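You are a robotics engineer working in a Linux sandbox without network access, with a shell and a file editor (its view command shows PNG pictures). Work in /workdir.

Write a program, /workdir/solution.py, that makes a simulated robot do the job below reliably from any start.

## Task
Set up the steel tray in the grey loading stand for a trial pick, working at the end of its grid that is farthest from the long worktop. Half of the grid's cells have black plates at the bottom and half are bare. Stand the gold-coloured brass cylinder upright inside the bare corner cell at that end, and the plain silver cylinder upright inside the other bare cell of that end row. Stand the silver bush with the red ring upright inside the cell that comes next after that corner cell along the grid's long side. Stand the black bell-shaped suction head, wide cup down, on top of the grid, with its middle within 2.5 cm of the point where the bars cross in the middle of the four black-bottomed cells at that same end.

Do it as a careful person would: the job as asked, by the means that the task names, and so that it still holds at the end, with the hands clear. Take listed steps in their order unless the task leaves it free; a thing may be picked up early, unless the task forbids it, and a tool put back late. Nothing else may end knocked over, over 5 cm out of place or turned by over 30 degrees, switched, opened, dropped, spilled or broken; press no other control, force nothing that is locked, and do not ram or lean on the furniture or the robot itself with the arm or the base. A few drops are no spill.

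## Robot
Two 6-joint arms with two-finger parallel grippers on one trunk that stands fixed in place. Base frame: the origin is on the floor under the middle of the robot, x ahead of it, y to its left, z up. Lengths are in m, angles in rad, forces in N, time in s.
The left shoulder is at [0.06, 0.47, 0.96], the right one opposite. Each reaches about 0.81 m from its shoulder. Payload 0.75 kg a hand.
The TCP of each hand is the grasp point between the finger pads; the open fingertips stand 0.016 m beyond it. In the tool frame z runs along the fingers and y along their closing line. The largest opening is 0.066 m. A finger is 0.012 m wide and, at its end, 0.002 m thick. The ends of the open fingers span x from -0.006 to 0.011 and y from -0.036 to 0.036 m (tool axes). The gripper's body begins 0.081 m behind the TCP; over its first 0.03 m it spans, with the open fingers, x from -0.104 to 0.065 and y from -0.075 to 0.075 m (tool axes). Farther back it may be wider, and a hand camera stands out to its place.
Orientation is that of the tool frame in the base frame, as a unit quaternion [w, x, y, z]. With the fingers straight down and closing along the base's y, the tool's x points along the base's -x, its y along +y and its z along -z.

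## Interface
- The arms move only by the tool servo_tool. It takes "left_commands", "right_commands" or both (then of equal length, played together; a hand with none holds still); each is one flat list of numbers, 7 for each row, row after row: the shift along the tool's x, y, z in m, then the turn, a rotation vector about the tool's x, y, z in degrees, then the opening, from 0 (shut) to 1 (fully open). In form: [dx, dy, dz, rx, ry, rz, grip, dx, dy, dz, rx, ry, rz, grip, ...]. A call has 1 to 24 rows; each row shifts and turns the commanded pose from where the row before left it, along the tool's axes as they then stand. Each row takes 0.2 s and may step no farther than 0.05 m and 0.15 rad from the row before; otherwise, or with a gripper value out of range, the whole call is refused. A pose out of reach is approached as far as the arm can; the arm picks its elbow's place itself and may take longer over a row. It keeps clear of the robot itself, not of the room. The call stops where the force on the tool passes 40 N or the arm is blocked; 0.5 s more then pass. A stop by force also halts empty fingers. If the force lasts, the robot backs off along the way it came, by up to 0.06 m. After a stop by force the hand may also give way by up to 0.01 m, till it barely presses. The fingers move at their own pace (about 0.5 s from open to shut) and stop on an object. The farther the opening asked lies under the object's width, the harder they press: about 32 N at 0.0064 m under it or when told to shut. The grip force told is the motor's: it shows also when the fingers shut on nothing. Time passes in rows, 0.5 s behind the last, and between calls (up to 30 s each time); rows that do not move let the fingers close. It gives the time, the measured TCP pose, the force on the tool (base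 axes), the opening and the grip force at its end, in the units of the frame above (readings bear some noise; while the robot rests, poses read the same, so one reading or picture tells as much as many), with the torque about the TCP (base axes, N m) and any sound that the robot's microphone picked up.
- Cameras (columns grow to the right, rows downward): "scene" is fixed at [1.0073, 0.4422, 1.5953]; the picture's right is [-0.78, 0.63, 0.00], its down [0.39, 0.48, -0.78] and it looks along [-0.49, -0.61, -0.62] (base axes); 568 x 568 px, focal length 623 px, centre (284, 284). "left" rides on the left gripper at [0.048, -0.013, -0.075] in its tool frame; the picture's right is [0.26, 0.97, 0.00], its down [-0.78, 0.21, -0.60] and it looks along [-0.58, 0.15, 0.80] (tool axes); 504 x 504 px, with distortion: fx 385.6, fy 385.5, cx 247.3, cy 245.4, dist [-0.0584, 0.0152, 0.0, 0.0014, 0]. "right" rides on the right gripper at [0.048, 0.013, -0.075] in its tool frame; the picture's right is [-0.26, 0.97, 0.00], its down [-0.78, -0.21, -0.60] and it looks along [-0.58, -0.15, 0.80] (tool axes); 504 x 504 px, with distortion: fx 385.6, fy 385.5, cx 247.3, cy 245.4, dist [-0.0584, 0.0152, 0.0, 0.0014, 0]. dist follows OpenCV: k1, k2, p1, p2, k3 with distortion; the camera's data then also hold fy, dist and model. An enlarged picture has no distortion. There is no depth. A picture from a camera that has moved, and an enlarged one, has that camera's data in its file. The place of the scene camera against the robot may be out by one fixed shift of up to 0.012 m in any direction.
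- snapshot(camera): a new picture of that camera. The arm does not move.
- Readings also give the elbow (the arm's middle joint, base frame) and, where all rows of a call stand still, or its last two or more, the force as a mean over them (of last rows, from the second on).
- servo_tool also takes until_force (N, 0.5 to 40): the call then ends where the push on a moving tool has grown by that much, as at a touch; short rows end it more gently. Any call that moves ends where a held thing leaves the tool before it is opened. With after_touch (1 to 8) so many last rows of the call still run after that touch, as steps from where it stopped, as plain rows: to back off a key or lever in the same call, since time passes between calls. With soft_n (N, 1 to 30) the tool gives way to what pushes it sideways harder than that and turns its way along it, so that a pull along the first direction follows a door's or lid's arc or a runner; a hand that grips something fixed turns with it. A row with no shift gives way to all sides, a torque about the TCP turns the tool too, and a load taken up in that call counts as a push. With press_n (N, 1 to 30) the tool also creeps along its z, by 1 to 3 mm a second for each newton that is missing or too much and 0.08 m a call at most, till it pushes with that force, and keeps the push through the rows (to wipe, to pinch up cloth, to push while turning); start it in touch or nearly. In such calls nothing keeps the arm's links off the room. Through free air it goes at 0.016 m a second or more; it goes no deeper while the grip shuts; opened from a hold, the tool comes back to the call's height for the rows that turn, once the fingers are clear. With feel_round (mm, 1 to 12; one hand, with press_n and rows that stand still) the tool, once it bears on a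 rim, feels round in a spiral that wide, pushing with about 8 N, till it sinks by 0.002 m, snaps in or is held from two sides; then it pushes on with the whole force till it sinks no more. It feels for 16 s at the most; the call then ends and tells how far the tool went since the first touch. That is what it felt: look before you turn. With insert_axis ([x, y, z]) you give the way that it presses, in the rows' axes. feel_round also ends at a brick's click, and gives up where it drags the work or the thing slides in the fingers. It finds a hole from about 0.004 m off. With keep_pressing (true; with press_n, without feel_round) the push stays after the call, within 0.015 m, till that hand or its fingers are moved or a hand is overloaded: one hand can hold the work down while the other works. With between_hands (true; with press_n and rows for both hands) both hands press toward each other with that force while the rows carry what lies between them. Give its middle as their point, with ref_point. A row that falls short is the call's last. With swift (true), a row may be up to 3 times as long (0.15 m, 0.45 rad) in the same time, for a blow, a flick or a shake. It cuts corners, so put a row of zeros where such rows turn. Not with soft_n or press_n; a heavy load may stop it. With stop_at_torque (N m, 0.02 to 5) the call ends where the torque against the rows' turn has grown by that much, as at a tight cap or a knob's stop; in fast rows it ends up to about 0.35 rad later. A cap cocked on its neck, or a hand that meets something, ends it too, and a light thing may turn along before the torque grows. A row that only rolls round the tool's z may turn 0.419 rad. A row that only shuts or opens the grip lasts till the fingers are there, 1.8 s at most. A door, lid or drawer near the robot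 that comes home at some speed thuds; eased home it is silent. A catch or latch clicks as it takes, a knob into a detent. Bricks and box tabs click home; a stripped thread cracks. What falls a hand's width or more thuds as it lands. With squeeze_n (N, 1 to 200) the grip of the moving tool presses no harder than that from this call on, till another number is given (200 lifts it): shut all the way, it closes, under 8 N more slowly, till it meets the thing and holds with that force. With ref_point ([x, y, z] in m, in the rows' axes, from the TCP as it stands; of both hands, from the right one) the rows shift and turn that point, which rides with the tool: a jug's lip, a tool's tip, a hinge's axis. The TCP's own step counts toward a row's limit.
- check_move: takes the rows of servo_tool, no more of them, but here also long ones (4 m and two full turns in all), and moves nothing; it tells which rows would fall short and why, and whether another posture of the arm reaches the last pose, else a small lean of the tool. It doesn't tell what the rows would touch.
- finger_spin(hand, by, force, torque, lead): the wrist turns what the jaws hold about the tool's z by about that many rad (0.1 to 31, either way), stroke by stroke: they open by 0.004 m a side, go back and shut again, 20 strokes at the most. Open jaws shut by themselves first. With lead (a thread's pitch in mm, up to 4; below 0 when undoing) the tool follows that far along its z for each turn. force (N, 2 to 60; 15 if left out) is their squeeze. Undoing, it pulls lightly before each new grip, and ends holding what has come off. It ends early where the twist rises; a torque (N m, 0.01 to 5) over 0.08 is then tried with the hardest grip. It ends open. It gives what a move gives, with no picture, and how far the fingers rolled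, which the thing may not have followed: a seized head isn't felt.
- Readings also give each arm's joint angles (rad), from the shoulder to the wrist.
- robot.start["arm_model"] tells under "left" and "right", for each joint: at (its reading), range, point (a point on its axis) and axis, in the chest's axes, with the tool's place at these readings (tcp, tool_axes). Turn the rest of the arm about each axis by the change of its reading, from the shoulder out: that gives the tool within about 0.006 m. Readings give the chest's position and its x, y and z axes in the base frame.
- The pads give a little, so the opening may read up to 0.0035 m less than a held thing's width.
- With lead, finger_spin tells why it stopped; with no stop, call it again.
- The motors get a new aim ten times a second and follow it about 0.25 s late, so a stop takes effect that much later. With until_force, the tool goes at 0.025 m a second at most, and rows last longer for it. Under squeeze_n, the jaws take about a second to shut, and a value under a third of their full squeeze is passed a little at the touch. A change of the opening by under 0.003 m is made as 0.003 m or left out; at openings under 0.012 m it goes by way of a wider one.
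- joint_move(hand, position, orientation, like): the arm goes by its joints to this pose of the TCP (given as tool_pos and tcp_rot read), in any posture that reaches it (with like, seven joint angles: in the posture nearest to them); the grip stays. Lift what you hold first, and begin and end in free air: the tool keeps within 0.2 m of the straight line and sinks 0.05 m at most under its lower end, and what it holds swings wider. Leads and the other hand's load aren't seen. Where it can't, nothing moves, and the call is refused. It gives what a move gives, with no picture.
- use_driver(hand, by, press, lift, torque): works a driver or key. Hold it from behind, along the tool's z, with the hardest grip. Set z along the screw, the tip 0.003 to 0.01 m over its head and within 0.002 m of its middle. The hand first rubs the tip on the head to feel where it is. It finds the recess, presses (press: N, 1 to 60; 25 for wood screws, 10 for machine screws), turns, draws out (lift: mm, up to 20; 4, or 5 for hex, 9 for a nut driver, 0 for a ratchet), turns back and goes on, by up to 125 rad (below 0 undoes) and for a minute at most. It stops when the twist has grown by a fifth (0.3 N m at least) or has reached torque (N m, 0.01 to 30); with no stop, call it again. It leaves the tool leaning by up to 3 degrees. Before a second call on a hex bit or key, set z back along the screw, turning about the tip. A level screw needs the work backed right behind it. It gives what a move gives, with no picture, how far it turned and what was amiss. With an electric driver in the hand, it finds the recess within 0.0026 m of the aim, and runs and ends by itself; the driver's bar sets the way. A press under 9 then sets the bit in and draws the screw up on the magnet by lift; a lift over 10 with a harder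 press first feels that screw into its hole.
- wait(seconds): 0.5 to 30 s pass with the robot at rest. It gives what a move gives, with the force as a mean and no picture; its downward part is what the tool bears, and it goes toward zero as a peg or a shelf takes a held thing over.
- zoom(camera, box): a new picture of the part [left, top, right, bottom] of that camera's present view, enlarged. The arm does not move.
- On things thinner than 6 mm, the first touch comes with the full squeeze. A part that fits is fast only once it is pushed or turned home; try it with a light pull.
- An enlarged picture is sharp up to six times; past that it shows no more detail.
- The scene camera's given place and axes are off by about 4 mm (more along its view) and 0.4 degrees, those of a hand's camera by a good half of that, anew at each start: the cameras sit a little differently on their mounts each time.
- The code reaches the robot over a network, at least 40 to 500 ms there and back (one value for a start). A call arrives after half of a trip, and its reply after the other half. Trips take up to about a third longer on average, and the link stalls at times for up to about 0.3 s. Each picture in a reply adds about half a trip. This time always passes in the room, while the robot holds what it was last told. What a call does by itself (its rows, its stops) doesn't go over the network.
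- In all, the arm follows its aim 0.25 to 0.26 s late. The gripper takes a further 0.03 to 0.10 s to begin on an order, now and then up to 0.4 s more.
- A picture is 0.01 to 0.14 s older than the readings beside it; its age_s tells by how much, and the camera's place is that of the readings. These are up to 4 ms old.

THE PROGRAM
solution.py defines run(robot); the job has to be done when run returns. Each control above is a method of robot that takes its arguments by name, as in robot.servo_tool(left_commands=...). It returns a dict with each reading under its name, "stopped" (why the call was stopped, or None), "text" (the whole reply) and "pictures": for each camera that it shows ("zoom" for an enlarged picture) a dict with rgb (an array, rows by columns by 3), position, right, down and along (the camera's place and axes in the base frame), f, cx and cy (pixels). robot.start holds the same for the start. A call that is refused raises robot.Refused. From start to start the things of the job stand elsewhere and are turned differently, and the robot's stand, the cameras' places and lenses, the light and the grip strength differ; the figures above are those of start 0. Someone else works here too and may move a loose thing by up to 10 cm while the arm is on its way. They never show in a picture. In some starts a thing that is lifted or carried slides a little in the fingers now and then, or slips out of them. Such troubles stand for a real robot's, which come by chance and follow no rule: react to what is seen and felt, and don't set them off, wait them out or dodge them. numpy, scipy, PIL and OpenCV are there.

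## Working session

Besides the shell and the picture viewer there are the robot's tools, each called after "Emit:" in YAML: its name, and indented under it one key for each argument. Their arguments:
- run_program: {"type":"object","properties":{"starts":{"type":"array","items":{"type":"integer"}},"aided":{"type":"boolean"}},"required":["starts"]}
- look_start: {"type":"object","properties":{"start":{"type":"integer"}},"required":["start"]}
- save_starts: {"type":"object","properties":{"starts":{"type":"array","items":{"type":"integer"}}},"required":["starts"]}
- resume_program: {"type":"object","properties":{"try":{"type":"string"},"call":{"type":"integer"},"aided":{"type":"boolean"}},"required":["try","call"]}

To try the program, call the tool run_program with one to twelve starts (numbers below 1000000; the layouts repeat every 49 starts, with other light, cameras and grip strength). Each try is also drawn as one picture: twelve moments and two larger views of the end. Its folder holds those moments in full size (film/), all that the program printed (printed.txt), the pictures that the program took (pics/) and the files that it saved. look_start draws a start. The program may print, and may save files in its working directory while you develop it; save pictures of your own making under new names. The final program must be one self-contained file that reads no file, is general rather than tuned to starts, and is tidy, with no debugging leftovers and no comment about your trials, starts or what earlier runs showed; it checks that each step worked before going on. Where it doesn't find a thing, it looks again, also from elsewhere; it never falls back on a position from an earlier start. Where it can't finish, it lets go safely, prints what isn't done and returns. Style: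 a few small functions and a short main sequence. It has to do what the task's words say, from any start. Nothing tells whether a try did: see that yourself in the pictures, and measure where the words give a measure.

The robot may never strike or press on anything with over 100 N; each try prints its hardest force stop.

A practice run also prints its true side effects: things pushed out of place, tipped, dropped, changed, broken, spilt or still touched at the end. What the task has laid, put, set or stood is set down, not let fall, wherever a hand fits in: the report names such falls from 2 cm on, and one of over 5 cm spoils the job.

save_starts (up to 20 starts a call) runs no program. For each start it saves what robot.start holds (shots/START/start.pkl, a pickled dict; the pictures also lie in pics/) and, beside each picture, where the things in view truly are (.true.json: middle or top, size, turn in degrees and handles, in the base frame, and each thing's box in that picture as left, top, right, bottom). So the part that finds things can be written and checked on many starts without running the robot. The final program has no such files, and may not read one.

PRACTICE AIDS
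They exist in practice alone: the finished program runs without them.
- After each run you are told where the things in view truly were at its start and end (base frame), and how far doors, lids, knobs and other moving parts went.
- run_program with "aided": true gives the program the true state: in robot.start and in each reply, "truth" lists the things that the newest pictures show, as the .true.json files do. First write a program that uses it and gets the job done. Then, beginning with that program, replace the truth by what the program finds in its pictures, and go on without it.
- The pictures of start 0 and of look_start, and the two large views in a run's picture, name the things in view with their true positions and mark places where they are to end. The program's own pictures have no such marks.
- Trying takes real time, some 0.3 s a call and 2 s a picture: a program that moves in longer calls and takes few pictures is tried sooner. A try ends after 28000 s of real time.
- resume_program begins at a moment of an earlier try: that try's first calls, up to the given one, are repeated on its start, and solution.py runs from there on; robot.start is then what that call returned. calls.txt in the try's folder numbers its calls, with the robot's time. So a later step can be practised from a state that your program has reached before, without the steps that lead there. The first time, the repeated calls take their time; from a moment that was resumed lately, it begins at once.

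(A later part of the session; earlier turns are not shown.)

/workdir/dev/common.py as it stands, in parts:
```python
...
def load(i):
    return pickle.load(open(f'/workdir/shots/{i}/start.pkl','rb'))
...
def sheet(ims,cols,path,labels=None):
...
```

```bash
cd /workdir && cat dev/prog.py
```

```text
"""Sets up the steel tray for a trial pick: three parts into cells of its grid, the suction head on top of it.

Things are found by fitting the edges of their known shapes to the pictures. The scene camera tells roughly where they
are; the hand's camera then measures them, and the grid, against the fingers.
"""
import itertools
from collections import namedtuple

import cv2
import numpy as np
from scipy.spatial.transform import Rotation

UP = np.array([0.0, 0.0, 1.0])

# The loading stand: heights of its rim, of the deck round the grid, of the grid's top and of the cells' floor.
RIM_Z, DECK_Z, GRID_Z, FLOOR_Z = 0.860, 0.828, 0.840, 0.795

# The grid's frame lies in the middle of its top, with x along its long side and y toward the black half. The robot
# works from the stand's free end, so x points to the long worktop and the end to be set up is the one at -x.
PITCH, CELL = np.array([0.0665, 0.0655]), 0.058

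# The gripper, in the tool's frame.
FULL_OPENING = 0.066
PAD = np.array([0.0045, 0.0, 0.005])
FINGER = np.array([[0.016, 0.013, -0.015], [0.009, 0.001, 0.016], [0.0002, 0.0, 0.016], [-0.0122, 0.0, -0.045]])
WRIST_TO_TCP, WRIST_REACH = 0.2, 0.578

# profile and rings are (radius, height) pairs: the part's wall, and the circles that show on it. grip is where the
# pads take it. colour is how gold its wall, how red its neck and how dark its top is. goal is in cells of the grid.
Part = namedtuple("Part", "name side profile rings grip colour goal goal_z")
CYLINDER = ((0.0175, 0.0), (0.0175, 0.0595))
BUSH = ((0.0173, 0.0), (0.0173, 0.034), (0.0127, 0.038), (0.0127, 0.0565))
BUSH_RINGS = ((0.0173, 0.0), (0.0173, 0.034), (0.0127, 0.043), (0.0127, 0.048), (0.0127, 0.0565), (0.005, 0.057))
BELL = ((0.028, 0.0), (0.028, 0.003), (0.0262, 0.009), (0.0222, 0.015), (0.018, 0.022), (0.015, 0.030),
        (0.0135, 0.038), (0.0135, 0.0475), (0.0283, 0.0476), (0.0283, 0.058))
BELL_RINGS = ((0.028, 0.002), (0.0283, 0.0477), (0.0283, 0.058), (0.0062, 0.0635))
PARTS = (
    Part("brass cylinder", "right", CYLINDER, CYLINDER, 0.050, (1, 0, 0), (-2.5, -1.5), FLOOR_Z),
    Part("silver cylinder", "right", CYLINDER, CYLINDER, 0.050, (0, 0, 0), (-2.5, -0.5), FLOOR_Z),
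    Part("red-ringed bush", "right", BUSH, BUSH_RINGS, 0.0515, (0, 1, 0), (-1.5, -1.5), FLOOR_Z),
    Part("suction head", "left", BELL, BELL_RINGS, 0.049, (0, 0, 1), (-2.0, 1.0), GRID_Z),
)


class Trouble(Exception):
    """A step did not work out."""


# ---------------------------------------------------------------- geometry

def turn(rotation_vector):
    return Rotation.from_rotvec(rotation_vector).as_matrix()


def unit(v):
    return v / (np.linalg.norm(v, axis=-1, keepdims=True) + 1e-12)


def level(v):
    return v * [1, 1, 0]


def lattice(*ranges):
    return np.array(np.meshgrid(*ranges, indexing="ij")).reshape(len(ranges), -1).T


class Pose(namedtuple("Pose", "p R")):
    """A place and its axes; `a @ b` chains two of them, and calling one carries points out of its frame."""

    def __call__(self, points):
        return points @ self.R.T + self.p

    def __matmul__(self, other):
        return Pose(self(other.p), self.R @ other.R)

    def inverse(self):
        return Pose(-self.p @ self.R, self.R.T)


def upright(p):
    return Pose(np.array(p, float), np.eye(3))


def camera_pose(picture):
    axes = np.array([picture[k] for k in ("right", "down", "along")]).T
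    return Pose(np.array(picture["position"], float), Rotation.from_matrix(axes).as_matrix())


# ---------------------------------------------------------------- pictures

class View:
    """A picture with its edges, taken by a camera at a known pose."""

    def __init__(self, picture, camera):
        self.picture, self.camera = picture, camera
        self.rgb = cv2.GaussianBlur(picture["rgb"].astype(np.float32), (0, 0), 0.8)
        self.size = np.array(self.rgb.shape[1::-1])
        tone = 16 * np.sqrt(self.rgb + 8)
        gx, gy = (cv2.Sobel(tone, cv2.CV_32F, *order) / 8 for order in ((1, 0), (0, 1)))
        xx, yy, xy = (gx * gx).mean(2), (gy * gy).mean(2), (gx * gy).mean(2)
        self.strength = np.sqrt(np.hypot(xx - yy, 2 * xy))
        self.angle = 0.5 * np.arctan2(2 * xy, xx - yy)
        v, u = np.indices(self.angle.shape, np.float32)
        beside = [cv2.remap(self.strength, u + k * np.cos(self.angle), v + k * np.sin(self.angle), cv2.INTER_LINEAR)
                  for k in (-1, 1)]
        crest = (self.strength >= np.maximum(*beside)) * np.clip((self.strength - 0.8) / 3, 0, 1)
        self.crests = {0: np.stack([crest * np.cos(self.angle - k * np.pi / 12) ** 16 for k in range(12)])}

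    def project(self, points):
        c = self.picture
        local = self.camera.inverse()(points)
        depth = np.maximum(local[..., 2], 0.01)
        x, y = local[..., 0] / depth, local[..., 1] / depth
        if c.get("dist") is not None:
            k1, k2, p1, p2 = c["dist"][:4]
            r2 = x * x + y * y
            gain = 1 + r2 * (k1 + k2 * r2)
            x, y = x * gain + 2 * p1 * x * y + p2 * (r2 + 2 * x * x), y * gain + 2 * p2 * x * y + p1 * (r2 + 2 * y * y)
        return np.stack([c["f"] * x + c["cx"] - 0.5, c.get("fy", c["f"]) * y + c["cy"] - 0.5], -1)

    def inside(self, uv):
        return ((uv > 1) & (uv < self.size - 2)).all(-1)

    def pixel(self, uv):
        ij = np.clip(np.rint(uv), 0, self.size - 1).astype(np.intp)
        return ij[..., 1], ij[..., 0]

    def trace(self, points, tangents):
        """Where edge points fall in the picture, and the edges' normals there."""
        uv = self.project(points)
        return uv, unit(self.project(points + 1e-4 * tangents) - uv)[..., ::-1] * [-1, 1]

    def support(self, uv, normal, slack):
        """How clearly (0 to 1) the picture has an edge with that normal within `slack` pixels of each point."""
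        if slack not in self.crests:
            spread = self.crests[0]
            for r in {int(np.ceil(share * slack)) for share in (0.4, 0.7, 1.0)}:
                disc = cv2.getStructuringElement(cv2.MORPH_ELLIPSE, (2 * r + 1, 2 * r + 1))
                grown = np.stack([cv2.dilate(layer, disc) for layer in self.crests[0]])
                spread = np.maximum(spread, grown * (1 - 0.5 * (r / (slack + 1)) ** 2))
            self.crests[slack] = spread
        layer = np.rint(np.arctan2(normal[..., 1], normal[..., 0]) * 12 / np.pi).astype(np.intp) % 12
        return self.crests[slack][(layer, *self.pixel(uv))] * self.inside(uv)

    def nearest_edges(self, uv, normal, reach):
        """For each point, how far along its normal the likeliest edge lies, and how much that edge counts."""
        steps = np.arange(-reach, reach + 0.1, 0.5)
        probe = (uv[:, None] + steps[:, None] * normal[:, None]).astype(np.float32)
        power = cv2.remap(self.strength, probe[..., 0], probe[..., 1], cv2.INTER_CUBIC).clip(0)
        peak = (power > 1) & (power >= np.roll(power, 1, 1)) & (power > np.roll(power, -1, 1))
        peak[:, [0, -1]] = False
        aligned = np.cos(self.angle[self.pixel(probe)] - np.arctan2(normal[:, 1:], normal[:, :1])) ** 16
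        merit = peak * self.inside(probe) * aligned * power / (power + 3) * np.exp(-0.5 * (steps / reach) ** 2)
        return steps[merit.argmax(1)], merit.max(1)


# ---------------------------------------------------------------- shapes, as edge points with their tangents

def part_edges(part, eye, spacing=0.002):
    """The edges of a part that can be seen from `eye`, all in the part's frame."""
    bearing, edges = np.arctan2(eye[1], eye[0]), []
    for r, z in part.rings:
        a = bearing + np.linspace(0, 2 * np.pi, int(2 * np.pi * r / spacing), endpoint=False)
        edges.append(np.c_[r * np.cos(a), r * np.sin(a), z + 0 * a, -np.sin(a), np.cos(a), 0 * a])
    for (r0, z0), (r1, z1) in zip(part.profile, part.profile[1:]):
        slope = (r1 - r0) / (z1 - z0)
        grazing = (r0 + slope * (eye[2] - z0)) / np.hypot(*eye[:2])
        z = np.arange(z0 + spacing / 2, z1, spacing)
        for a in bearing + np.arccos(grazing) * np.array([-1, 1]) if abs(grazing) < 1 else ():
            spoke = np.array([np.cos(a), np.sin(a)])
            edges.append(np.c_[np.outer(r0 + slope * (z - z0), spoke), z, np.tile([*slope * spoke, 1], (len(z), 1))])
    points, tangents = np.hsplit(np.vstack(edges), 2)
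    rays = points[:, None] + unit(eye - points)[:, None] * np.arange(0.002, 0.08, 0.002)[:, None]
    radii, heights = np.transpose(part.profile)
    hidden = np.hypot(rays[..., 0], rays[..., 1]) < np.interp(rays[..., 2], heights, radii, 0, 0) - 0.0004
    return points[~hidden.any(1)], tangents[~hidden.any(1)]


def finger_corners(width):
    return [(FINGER + [0, width / 2, 0]) * [1, side, 1] for side in (-1, 1)]


def finger_edges(width):
    edges = [np.c_[np.linspace(a, b, 20)[1:-1], np.tile(unit(b - a), (18, 1))]
             for corners in finger_corners(width) for a, b in zip(corners, corners[1:])]
    return np.hsplit(np.vstack(edges), 2)


def grid_edges(view, grid, covers=()):
    """The cells' edges, evenly spread over the picture, without those behind the polygons in `covers`."""
    edges, along = [], np.arange(-CELL / 2, CELL / 2, 0.001)
    for i, j, side, axis in itertools.product(range(6), range(4), (-1, 1), (0, 1)):
        edge = np.tile([*PITCH * [i - 2.5, j - 1.5], 0, 1 - axis, axis, 0], (len(along), 1))
        edge[:, axis] += along
        edge[:, 1 - axis] += side * CELL / 2
        edges.append(edge)
    points, tangents = np.hsplit(np.vstack(edges), 2)
    covered = np.zeros(view.size[::-1], np.uint8)
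    for polygon in covers:
        cv2.fillConvexPoly(covered, cv2.convexHull(view.project(polygon).clip(-4000, 4000).astype(np.int32)), 1)
    uv = view.project(grid(points))
    length = np.linalg.norm(view.project(grid(points + 0.001 * tangents)) - uv, axis=1)
    run = np.cumsum(length * view.inside(uv) * (covered[view.pixel(uv)] == 0))
    kept = np.diff(run // 7, prepend=0) > 0
    return points[kept], tangents[kept]


# ---------------------------------------------------------------- fitting shapes to a picture

def nudged(pose, change, pivot):
    R = turn(change[3:])
    return Pose(pivot + R @ (pose.p - pivot) + change[:3], R @ pose.R)


def polish(view, edges, guess, doubt, pivot, change):
    """Robust least squares: improves a change (shift, turn) of the guess, and tells how well the edges then match."""
    points, tangents = edges
    for reach in (8, 5, 3, 2, 2):
        pose = nudged(guess, change, pivot)
        uv, normal = view.trace(pose(points), tangents @ pose.R.T)
        offset, merit = view.nearest_edges(uv, normal, reach)
        slopes = np.array([((view.project(nudged(guess, change + d, pivot)(points)) - uv) * normal).sum(1)
                           for d in 1e-4 * np.eye(6)]) / 1e-4
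        step = np.zeros(6)
        for _ in range(5):
            weighted = slopes * merit / (4 + 4 * ((offset - step @ slopes) / (0.3 * reach + 0.2)) ** 2)
            step = np.linalg.solve(weighted @ slopes.T + np.diag(doubt ** -2), weighted @ offset - change / doubt ** 2)
        change = change + step
    pose = nudged(guess, change, pivot)
    return change, view.support(*view.trace(pose(points), tangents @ pose.R.T), 1).mean()


def fit(view, edges, guess, doubt, pivot, tries=6000):
    """The pose near `guess` at which the edges match the picture best, and that match (0 to 1).

    doubt tells how far the guess may be off: along the three axes, and about them through `pivot`.
    """
    points, tangents = edges
    if len(points) < 20:
        return guess, 0.0
    rng, doubt = np.random.default_rng(tries), np.array(doubt) + 1e-7
    few = rng.permutation(len(points))[:100]
    arms = guess(points[few]) - pivot
    normal = view.trace(arms + pivot, tangents[few] @ guess.R.T)[1]

    def merit(changes, slack):
        moved = arms @ turn(changes[:, 3:]).transpose(0, 2, 1) + pivot + changes[:, None, :3]
        return view.support(view.project(moved), normal, slack).mean(1) - 0.003 * ((changes / doubt) ** 2).sum(1)

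    changes = rng.normal(size=(tries, 6)) * doubt
    for slack, keep in ((10, 200), (6, 100), (4, 50), (3, 6)):
        merits = np.concatenate([merit(batch, slack) for batch in np.array_split(changes, len(changes) // 2000 + 1)])
        best = changes[np.argsort(-merits)[:keep]]
        changes = np.repeat(best, tries // 2 // keep, 0)
        changes = np.vstack([best, changes + rng.normal(size=changes.shape) * doubt * 0.025 * slack])
    change, match = max((polish(view, edges, guess, doubt, pivot, c) for c in best), key=lambda result: result[1])
    return nudged(guess, change, pivot), match


def colour_match(view, part, pose, shifts=np.zeros((1, 3))):
    """How well (0 to 1) the colours agree with the part's, if it stood at that pose plus each of the shifts."""
    eye = pose.inverse()(view.camera.p)
    a = np.arctan2(eye[1], eye[0]) + np.linspace(-0.9, 0.9, 5)

    def colours(radius, *heights):
        points = np.vstack([np.c_[radius * np.cos(a), radius * np.sin(a), z + 0 * a] for z in heights])
        return np.moveaxis(view.rgb[view.pixel(view.project(pose(points) + shifts[:, None]))], -1, 0)

    r, g, b = colours(0.0175, 0.040, 0.047, 0.054)
    gold = ((np.minimum(r, g) - b) / (g + b + 20)).mean(1)
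    r, g, b = colours(0.0127, 0.0455)
    red = ((r - g - 1.5 * np.maximum(g - b, 0)) / (r + g + 20)).mean(1)
    top = np.median(colours(0.011, 0.058).max(0), axis=1)
    seen = np.clip([(gold - 0.08) / 0.12, (red - 0.04) / 0.1, (130 - top) / 50], 0, 1)
    return (1 - np.abs(seen.T - part.colour)).prod(1)


def fit_part(view, part, guess, shift, tilt):
    pose, doubt = guess, np.array([*np.broadcast_to(shift, 3), tilt, tilt, 0])
    for share, tries in ((1.0, 6000), (0.5, 600)):
        points, tangents = part_edges(part, pose.inverse()(view.camera.p))
        shown = view.inside(view.project(pose(points)))
        pose, match = fit(view, (points[shown], tangents[shown]), pose, share * doubt, pose(UP * part.grip), tries)
    return pose, match


# ---------------------------------------------------------------- the scene camera

class Scene:
    """The fixed camera. It finds the grid first, which also tells how far its own height is off."""

    def __init__(self, robot):
        self.robot, self.shift = robot, np.zeros(3)
        self.whole = self.view(robot.start["pictures"]["scene"])
        self.grid = self.find_grid()

    def view(self, picture):
        return View(picture, upright(self.shift) @ camera_pose(picture))

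    def refresh(self):
        self.whole = self.view(self.robot.snapshot(camera="scene")["pictures"]["scene"])

    def zoom(self, point, radius):
        size = self.whole.size[0]
        half = radius * self.whole.picture["f"] / np.linalg.norm(point - self.whole.camera.p)
        half = int(np.clip(half, size / 12, size / 2))
        u, v = np.clip(self.whole.project(point), half, size - half).astype(int).tolist()
        reply = self.robot.zoom(camera="scene", box=[u - half, v - half, u + half, v + half])
        return self.view(reply["pictures"]["zoom"])

    def spot_grid(self):
        """Roughly where the tray lies: a long black patch in one half of a bright plate."""
        view = self.whole
        darkest = cv2.blur(cv2.erode(np.log(view.rgb.max(2) + 10), np.ones((7, 7))), (5, 5))
        tray = lattice(np.arange(-0.24, 0.25, 0.03), np.arange(-0.14, 0.17, 0.025), [-0.03])
        black = (np.abs(tray[:, 0]) < 0.19) & (np.abs(tray[:, 1] - 0.06) < 0.06)
        places = lattice(np.arange(0.4, 1.0, 0.012), np.arange(-0.4, 0.4, 0.012), [GRID_Z])
        found = []
        for R in turn(np.outer(np.radians(np.arange(-20, 21, 5)), UP)):
            uv = view.project(places[:, None] + tray @ R.T)
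            tone, shown = darkest[view.pixel(uv)], view.inside(uv)
            mean = [(tone * shown)[:, part].sum(1) / (shown[:, part].sum(1) + 1e-6) for part in (black, ~black)]
            contrast = (mean[1] - mean[0]) * (shown.mean(1) > 0.6)
            found.append((contrast.max(), Pose(places[contrast.argmax()], R)))
        return max(found, key=lambda item: item[0])[1]

    def find_grid(self):
        for radius in (0.2, 0.16, 0.25):
            grid = self.spot_grid()
            view = self.zoom(grid(np.array([-0.06, 0, 0])), radius)
            grid, match = fit(view, grid_edges(view, grid), grid, [0.015, 0.015, 0.004, 0, 0, 0.05], grid.p, 20000)
            LOG('scene grid', grid.p, match)
            self.shift += UP * (GRID_Z - grid.p[2]) * (match > 0.35)
            self.refresh()
            if match > 0.35:
                return Pose(level(grid.p) + UP * GRID_Z, grid.R)
        raise Trouble("the grid was not found")

    def spot(self, part, view, places):
        """The few of these places at which the picture looks most as if the part stood there."""
        merit = np.zeros(len(places))
        tiles = np.unique(places // [0.12, 0.12, 0.001], axis=0, return_inverse=True)[1].ravel()
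        for tile in range(tiles.max() + 1):
            middle = upright(places[tiles == tile].mean(0))
            shifts = places[tiles == tile] - middle.p
            points, tangents = part_edges(part, view.camera.p - middle.p, 0.004)
            normal = view.trace(middle(points), tangents)[1]
            shape = view.support(view.project(middle(points) + shifts[:, None]), normal, 1).mean(1)
            merit[tiles == tile] = shape * (0.3 + 0.7 * colour_match(view, part, middle, shifts))
        for _ in range(3):
            best = places[merit.argmax()]
            yield best, merit.max()
            merit[np.linalg.norm(places - best, axis=1) < 0.025] = 0

    def inspect(self, part, foot):
        """Looks closely at a place; gives the part's pose there and how sure that is (0 to 1)."""
        view = self.zoom(foot + UP * 0.03, 0.07)
        pose, match = fit_part(view, part, upright(foot), (0.005, 0.005, 0), 0.01)
        LOG('inspect', part.name, pose.p, match, colour_match(view, part, pose)[0])
        return pose, match * colour_match(view, part, pose)[0]

    def standing_places(self):
        local = lattice(np.arange(-0.45, 0.25, 0.002), np.arange(-0.34, 0.34, 0.002), [RIM_Z - GRID_Z])
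        on_rim = (local[:, 0] < -0.32) | (np.abs(local[:, 1]) > 0.2)
        return self.grid(local[on_rim])

    def find(self, part):
        self.refresh()
        for foot, _ in self.spot(part, self.whole, self.standing_places()):
            pose, sure = self.inspect(part, foot)
            if sure > 0.3:
                return pose
        raise Trouble("it was not found")

    def goal(self, part):
        return self.grid(np.array([*PITCH * part.goal, part.goal_z - GRID_Z]))


# ---------------------------------------------------------------- an arm

class Hand:
    """One arm with its camera. Its poses are the motors' readings, put right by what the camera saw of the grid."""

    def __init__(self, robot, side):
        self.robot, self.side, self.opening = robot, side, FULL_OPENING
        self.shoulder = np.add(robot.start["chest position"], robot.start["arm_model"][side]["point"][1])
        self.offset, self.twist, self.mount_error = np.zeros(3), np.eye(3), upright([0, 0, 0])
        self.surveyed = False
        self.read(robot.start)
        self.command = self.reading
        self.mount = self.reading.inverse() @ camera_pose(robot.start["pictures"][side])

    def read(self, reply):
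        w, x, y, z = reply[self.side + "_tcp_rot"]
        self.reading = Pose(np.array(reply[self.side + "_tool_pos"]), Rotation.from_quat([x, y, z, w]).as_matrix())
        self.width = reply[self.side + "_gripper_width"]

    @property
    def pose(self):
        return Pose(self.reading.p + self.offset, self.reading.R @ self.twist)

    @property
    def aim(self):
        return self.command.p + self.offset

    def outward(self, point):
        return unit(level(point - self.shoulder))

    def leaning(self, point, tilt):
        """The tool's axes with the fingers down, leaning away from the shoulder toward `point`."""
        out = self.outward(point)
        return turn(UP * np.arctan2(out[1], out[0])) @ turn([0, np.pi - tilt, 0])

    def least_tilt(self, *points):
        """The smallest lean with which the arm reaches these points without stretching out."""
        for tilt in np.radians(np.arange(22, 43)):
            wrists = [p - self.offset - WRIST_TO_TCP * self.leaning(p, tilt) @ self.twist.T[:, 2] for p in points]
            if np.linalg.norm(wrists - self.shoulder, axis=1).max() < WRIST_REACH:
                break
        return tilt

    def move(self, p, R=None, opening=None, step=0.03):
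        """Moves the aim along a straight line. The soft arm comes to rest up to a centimetre or two off it."""
        start = self.command
        end = Pose(p - self.offset, start.R if R is None else R @ self.twist.T)
        self.opening = self.opening if opening is None else min(opening, FULL_OPENING)
        shift, spin = end.p - start.p, Rotation.from_matrix(start.R.T @ end.R).as_rotvec()
        n = int(max(np.linalg.norm(shift) / step, np.linalg.norm(spin) / 0.12)) + 1
        rows = [[*shift @ start.R @ turn(spin * i / n) / n, *np.degrees(spin / n), self.opening / FULL_OPENING]
                for i in range(n)]
        for first in range(0, n, 24):
            reply = self.robot.servo_tool(**{self.side + "_commands": np.ravel(rows[first:first + 24]).tolist()})
            self.read(reply)
            if reply["stopped"]:
                self.command = self.reading
                raise Trouble(reply["stopped"])
        self.command = end

    def shift(self, by, **how):
        self.move(self.aim + by, **how)

    def grip(self, opening):
        self.move(self.aim, opening=opening)

    def rise(self, z):
        """Goes straight up till the tool is at least that high."""
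        if self.pose.p[2] < z:
            self.move(level(self.aim) + UP * (z + 0.012) + 0.002 * self.outward(self.aim), step=0.012)
        for _ in range(3):
            if self.pose.p[2] < z - 0.004:
                self.shift(UP * (z - self.pose.p[2]), step=0.012)

    def park(self):
        spot = self.shoulder * [1, 0.9, 1] + [0.21, 0, 0.11]
        self.rise(RIM_Z + 0.11)
        self.move(spot, self.leaning(spot, 0.2), FULL_OPENING, step=0.04)

    def look(self):
        picture = self.robot.snapshot(camera=self.side)["pictures"][self.side]
        self.reading = camera_pose(picture) @ self.mount.inverse()
        return View(picture, self.pose @ self.mount_error @ self.mount)

    def find_fingers(self, view):
        """Learns from the open fingers in the picture how the camera really sits on the hand."""
        seen, match = fit(view, finger_edges(self.width), self.pose, [0.003] * 3 + [0.003] * 3, self.pose.p)
        LOG('fingers', (self.pose.inverse() @ seen).p, match)
        if match > 0.35:
            self.mount_error = seen.inverse() @ self.pose @ self.mount_error
            view.camera = self.pose @ self.mount_error @ self.mount
        return match > 0.35

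    def find_grid(self, view, grid, shift, twist, covers=(), tries=6000):
        """Learns from the grid in the picture where the hand really is."""
        behind = np.array([[0.03, 0.04, -0.06], [-0.015, 0.03, -0.06]])
        fingers = [self.pose(np.vstack([corners, (behind + [0, self.width / 2, 0]) * [1, side, 1]]))
                   for side, corners in zip((-1, 1), finger_corners(self.width))]
        edges = grid_edges(view, grid, [*fingers, *covers])
        seen, match = fit(view, edges, grid, [shift] * 3 + [twist] * 3, self.pose.p, tries)
        true = grid @ seen.inverse() @ self.pose
        LOG('grid', true.p - self.pose.p, np.degrees(Rotation.from_matrix(self.pose.R.T @ true.R).as_rotvec()), match)
        if match > 0.35:
            self.offset, self.twist = true.p - self.reading.p, self.reading.R.T @ true.R
        return match > 0.35


# ---------------------------------------------------------------- the steps of the job

def survey(hand, scene, goal):
    """Looks at the grid with the empty hand, to learn how far its readings are off."""
    for back, height in ((0.09, 0.15), (0.13, 0.18), (0.06, 0.13)):
        spot = level(goal) - back * hand.outward(goal) + UP * (GRID_Z + height)
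        tilt = hand.least_tilt(spot + UP * 0.03)
        hand.move(spot + UP * 0.025, hand.leaning(spot, tilt), FULL_OPENING)
        hand.move(spot)
        view = hand.look()
        if hand.find_fingers(view) and hand.find_grid(view, scene.grid, 0.01, 0.05, tries=50000):
            hand.surveyed = True
            return
    raise Trouble("the hand's camera did not find the grid")


def sight(hand, part, guess, shift):
    """The part's pose as the hand's camera sees it."""
    view = hand.look()
    pose, match = fit_part(view, part, guess, shift, 0.04)
    LOG('sight', part.name, pose.p - guess.p, np.degrees(pose.R[:2, 2]), match, colour_match(view, part, pose)[0])
    if match < 0.33:
        raise Trouble("it is not where it was expected")
    return pose


def pick(hand, part, pose, goal):
    """Takes the part near its top, and gives its pose in the tool's frame."""
    tilt = hand.least_tilt(pose.p + UP * 0.085, level(goal) + UP * (GRID_Z + 0.075))
    R, back = hand.leaning(pose.p, tilt), UP - hand.outward(pose.p)
    grasp = UP * part.grip - R @ PAD
    width = 2 * part.profile[-1][0]
    hand.move(pose.p + grasp + 0.07 * back + UP * 0.02, R, width + 0.02)
    hand.move(pose.p + grasp + 0.045 * back, step=0.02)
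    pose = sight(hand, part, pose, 0.007)
    hand.shift(pose.p + grasp + 0.022 * back - hand.pose.p, step=0.015)
    pose = sight(hand, part, pose, 0.003)
    for _ in range(3):
        miss = pose(UP * part.grip) - hand.pose(PAD)
        if np.linalg.norm(miss) > 0.0015:
            hand.shift(miss, step=0.01)
    LOG('miss', pose(UP * part.grip) - hand.pose(PAD), np.degrees(tilt))
    hand.grip(0)
    if abs(hand.width - width) > 0.006:
        raise Trouble("the fingers did not close on it")
    pose = sight(hand, part, pose, 0.003)
    LOG('held', hand.pose.inverse()(pose(UP * part.grip)) - PAD, hand.width)
    return hand.pose.inverse() @ pose, tilt


def carry(hand, part, held, tilt, goal, others):
    start = (hand.pose @ held).p
    path = np.linspace(start, goal, 40)
    crowded = any(np.linalg.norm(level(path - other), axis=1).min() < 0.06 for other in others)
    hand.rise(hand.pose.p[2] + RIM_Z - start[2] + (0.075 if crowded else 0.015))
    R = hand.leaning(goal, tilt)
    if crowded:
        R = hand.leaning(goal, tilt)
        over = level(goal - R @ held.p) + UP * hand.aim[2]
        hand.move(0.25 * hand.aim + 0.75 * over, R, step=0.02)
    hand.move(level(goal - R @ held.p) + UP * min(hand.aim[2], RIM_Z + 0.08), R, step=0.02)
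    hand.move(level(goal) + UP * (GRID_Z + 0.014) - R @ held.p, step=0.012)


def set_down(hand, scene, part, held, goal):
    """Lines the part up over its goal, lowers it till it stands, and lets go."""
    view = hand.look()
    pose, match = fit_part(view, part, hand.pose @ held, 0.005, 0.08)
    LOG('inhand', (hand.pose.inverse() @ pose).p - held.p, match)
    if match < 0.3:
        raise Trouble("it is not seen in the fingers")
    held = hand.pose.inverse() @ pose
    hand.find_grid(view, scene.grid, 0.003, 0.02, [pose(part_edges(part, pose.inverse()(view.camera.p))[0])])
    drop = (hand.pose @ held).p[2] - goal[2]
    for height in np.arange(0.005, drop - 0.003, 0.012)[::-1]:
        miss = goal + UP * height - (hand.pose @ held)(UP * 0.03) + UP * 0.03
        hand.shift(miss, step=0.008)
        LOG('down', (hand.pose @ held).p - goal, height, hand.pose.p[2] - hand.aim[2])
    lag = hand.pose.p[2] - hand.aim[2]
    for _ in range(8):
        hand.shift(-UP * 0.004)
        LOG('touch', (hand.pose @ held).p - goal, hand.pose.p[2] - hand.aim[2])
        if hand.pose.p[2] - hand.aim[2] > lag + 0.0045:
            break
    hand.move(level(hand.aim) + UP * (hand.pose.p[2] - 0.002))
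    hand.grip(2 * part.profile[-1][0] + 0.008)
    hand.rise(hand.pose.p[2] + 0.035)
    hand.shift(UP * 0.005 - 0.05 * hand.outward(goal), opening=FULL_OPENING)
    pose = sight(hand, part, upright(goal), 0.004)
    hand.rise(RIM_Z + 0.12)


def run(robot):
    hands = {side: Hand(robot, side) for side in ("left", "right")}
    hands["left"].park()
    scene = Scene(robot)
    for k, part in enumerate(PARTS):
        hand, goal = hands[part.side], scene.goal(part)
        for attempt in range(3):
            try:
                others = [scene.find(other).p for other in PARTS[k + 1:] if other.side == part.side]
                pose = scene.find(part)
                if not hand.surveyed:
                    survey(hand, scene, goal)
                held, tilt = pick(hand, part, pose, goal)
                carry(hand, part, held, tilt, goal, others)
                set_down(hand, scene, part, held, goal)
                break
            except Trouble as trouble:
                print(part.name, trouble)
                LOG('TROUBLE', part.name, str(trouble))
                hand.grip(FULL_OPENING)
                hand.park()
        if k >= 2:
            hand.park()
    for part in PARTS:
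        scene.inspect(part, scene.goal(part))
```

```bash
cd /workdir && cat dev/wrap.py dev/build.sh dev/common.py dev/s1.py && ls runs
```

```text
# ---- development wrapper (not part of the final program)
import pickle as _pk, time as _time, traceback as _tb
_LOG=[]; _TXT=[]; _T={}; _NOW=[0.0]
def _fmt(a):
    if isinstance(a,np.ndarray): return str((a*1000).round(1) if np.abs(a).max()<0.09 else a.round(3))
    if isinstance(a,(float,np.floating)): return '%.4g'%a
    return str(a)
def LOG(*a):
    _TXT.append('%6.1f #%d '%(_NOW[0],len(_LOG))+' '.join(_fmt(x) for x in a))
class _Proxy:
    def __init__(s,r):
        s._r=r; s.Refused=r.Refused; s.start=s._note('start',{},r.start)
    def _note(s,n,k,rep):
        _NOW[0]=rep.get('time',_NOW[0])
        for t in rep.get('truth',[]) or []:
            o=_T.get(t['name'])
            if o and 'centre' in t and t['name'] in ('steel cell grid','brass blank','aluminium blank','red-ringed short bush','suction head') and np.abs(np.subtract(o['centre'],t['centre'])).max()>0.0015: LOG('   truth',t['name'][:9],t['centre'],t.get('tilt'))
            _T[t['name']]=t
        if rep.get('stopped'): LOG('STOP',rep['stopped'])
        _LOG.append((n,k,{a:({c:{x:y for x,y in p.items() if x!='rgb'} for c,p in b.items()} if a=='pictures' else b) for a,b in rep.items() if a!='text'},dict(_T)))
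        return {a:b for a,b in rep.items() if a!='truth'}
    def __getattr__(s,n):
        f=getattr(s._r,n)
        return lambda **k: s._note(n,k,f(**k))
_run=run
def run(robot):
    try: _run(_Proxy(robot))
    except Exception: _TXT.append(_tb.format_exc()); raise
    finally:
        _pk.dump(_LOG,open('log.pkl','wb')); open('log.txt','w').write('\n'.join(_TXT)+'\n')
cat /workdir/dev/prog.py /workdir/dev/wrap.py > /workdir/solution.py
import pickle, json, glob, numpy as np, cv2
def load(i):
    return pickle.load(open(f'/workdir/shots/{i}/start.pkl','rb'))
def truth(i):
    T={}
    for c in ('scene','left','right'):
        for t in json.load(open(f'/workdir/shots/{i}/pics/000_{c}.true.json'))['things']:
            T.setdefault(t['name'],dict(t,boxes={}))['boxes'][c]=t.get('box')
    return T
def sheet(ims,cols,path,labels=None):
    h=max(i.shape[0] for i in ims); w=max(i.shape[1] for i in ims)
    rows=(len(ims)+cols-1)//cols
    S=np.zeros((rows*h,cols*w,3),np.uint8)
    for k,im in enumerate(ims):
        im=np.ascontiguousarray(im).copy()
        if im.ndim==2: im=np.dstack([im]*3)
        if labels is not None: cv2.putText(im,str(labels[k]),(3,16),cv2.FONT_HERSHEY_SIMPLEX,0.55,(255,0,0),2)
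        r,c=divmod(k,cols); S[r*h:r*h+im.shape[0],c*w:c*w+im.shape[1]]=im
    cv2.imwrite(path,S[...,::-1])
def proj(c,P):
    d=np.asarray(P,float)-c['position']; z=d@c['along']
    x=(d@c['right'])/z; y=(d@c['down'])/z
    if c.get('dist') is not None:
        k1,k2,p1,p2,k3=c['dist']; r2=x*x+y*y; g=1+k1*r2+k2*r2*r2
        x,y=x*g+2*p1*x*y+p2*(r2+2*x*x), y*g+p1*(r2+2*y*y)+2*p2*x*y
    return np.stack([c['cx']+c['f']*x,c['cy']+c.get('fy',c['f'])*y],-1)
def rect(c,x0,x1,y0,y1,z,res):
    X,Y=np.meshgrid(np.arange(x0,x1,res),np.arange(y0,y1,res))
    uv=proj(c,np.stack([X,Y,np.full_like(X,z)],-1)).astype(np.float32)-0.5
    return cv2.remap(c['rgb'],uv[...,0],uv[...,1],cv2.INTER_CUBIC)
from common import *
import prog, time, sys
from prog import *
prog.LOG=lambda *a:None
N={'brass cylinder':'brass blank','silver cylinder':'aluminium blank','red-ringed bush':'red-ringed short bush','suction head':'suction head'}
for i in range(49):
    s=load(i); T=truth(i); sc=Scene.__new__(Scene); sc.shift=np.zeros(3); sc.whole=sc.view(s['pictures']['scene'])
    t0=time.time(); g=sc.spot_grid(); t1=time.time()
    gt=np.array(T['steel cell grid']['centre'])+[0.0005,0.002,0]
    g2,m=fit(sc.whole,grid_edges(sc.whole,g),g,[0.015,0.015,0.004,0,0,0.05],g.p,20000); t2=time.time()
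    sc.grid=Pose(level(g2.p)+UP*GRID_Z,g2.R)
    out='%2d g %s %3d -> %s %.1f m%.2f |'%(i,((g.p-gt)[:2]*1000).round().astype(int),np.degrees(np.arcsin(g.R[1,0])),((g2.p-gt-[0,0,0.023])*1000).round().astype(int),np.degrees(np.arcsin(g2.R[1,0])),m)
    for p in PARTS:
        c=list(sc.spot(p,sc.whole,sc.standing_places())); tr=np.array(T[N[p.name]]['centre'])
        e=[np.linalg.norm((x[0]-tr-(g2.p-gt))[:2])*1000 for x in c]
        out+=' %s%2d %.2f/%.2f'%('' if e[0]<12 else 'BAD',e[0],c[0][1],c[1][1])
    print(out)
print(t1-t0,t2-t1,time.time()-t2)
004_start0
005_start2
006_start2
007_start12
007_start22
007_start3
007_start35
007_start5
007_start9
008_start22
008_start3
```

```bash
cd /workdir/dev && cat > t8.py <<'E'
from common import *
ims=[load(i)['pictures']['scene']['rgb'] for i in (0,9,20,44,19,27)]
sheet(ims,3,'/workdir/view/a.png',[0,9,20,44,19,27])
E
python3 t8.py
```

```text
(no output)
```

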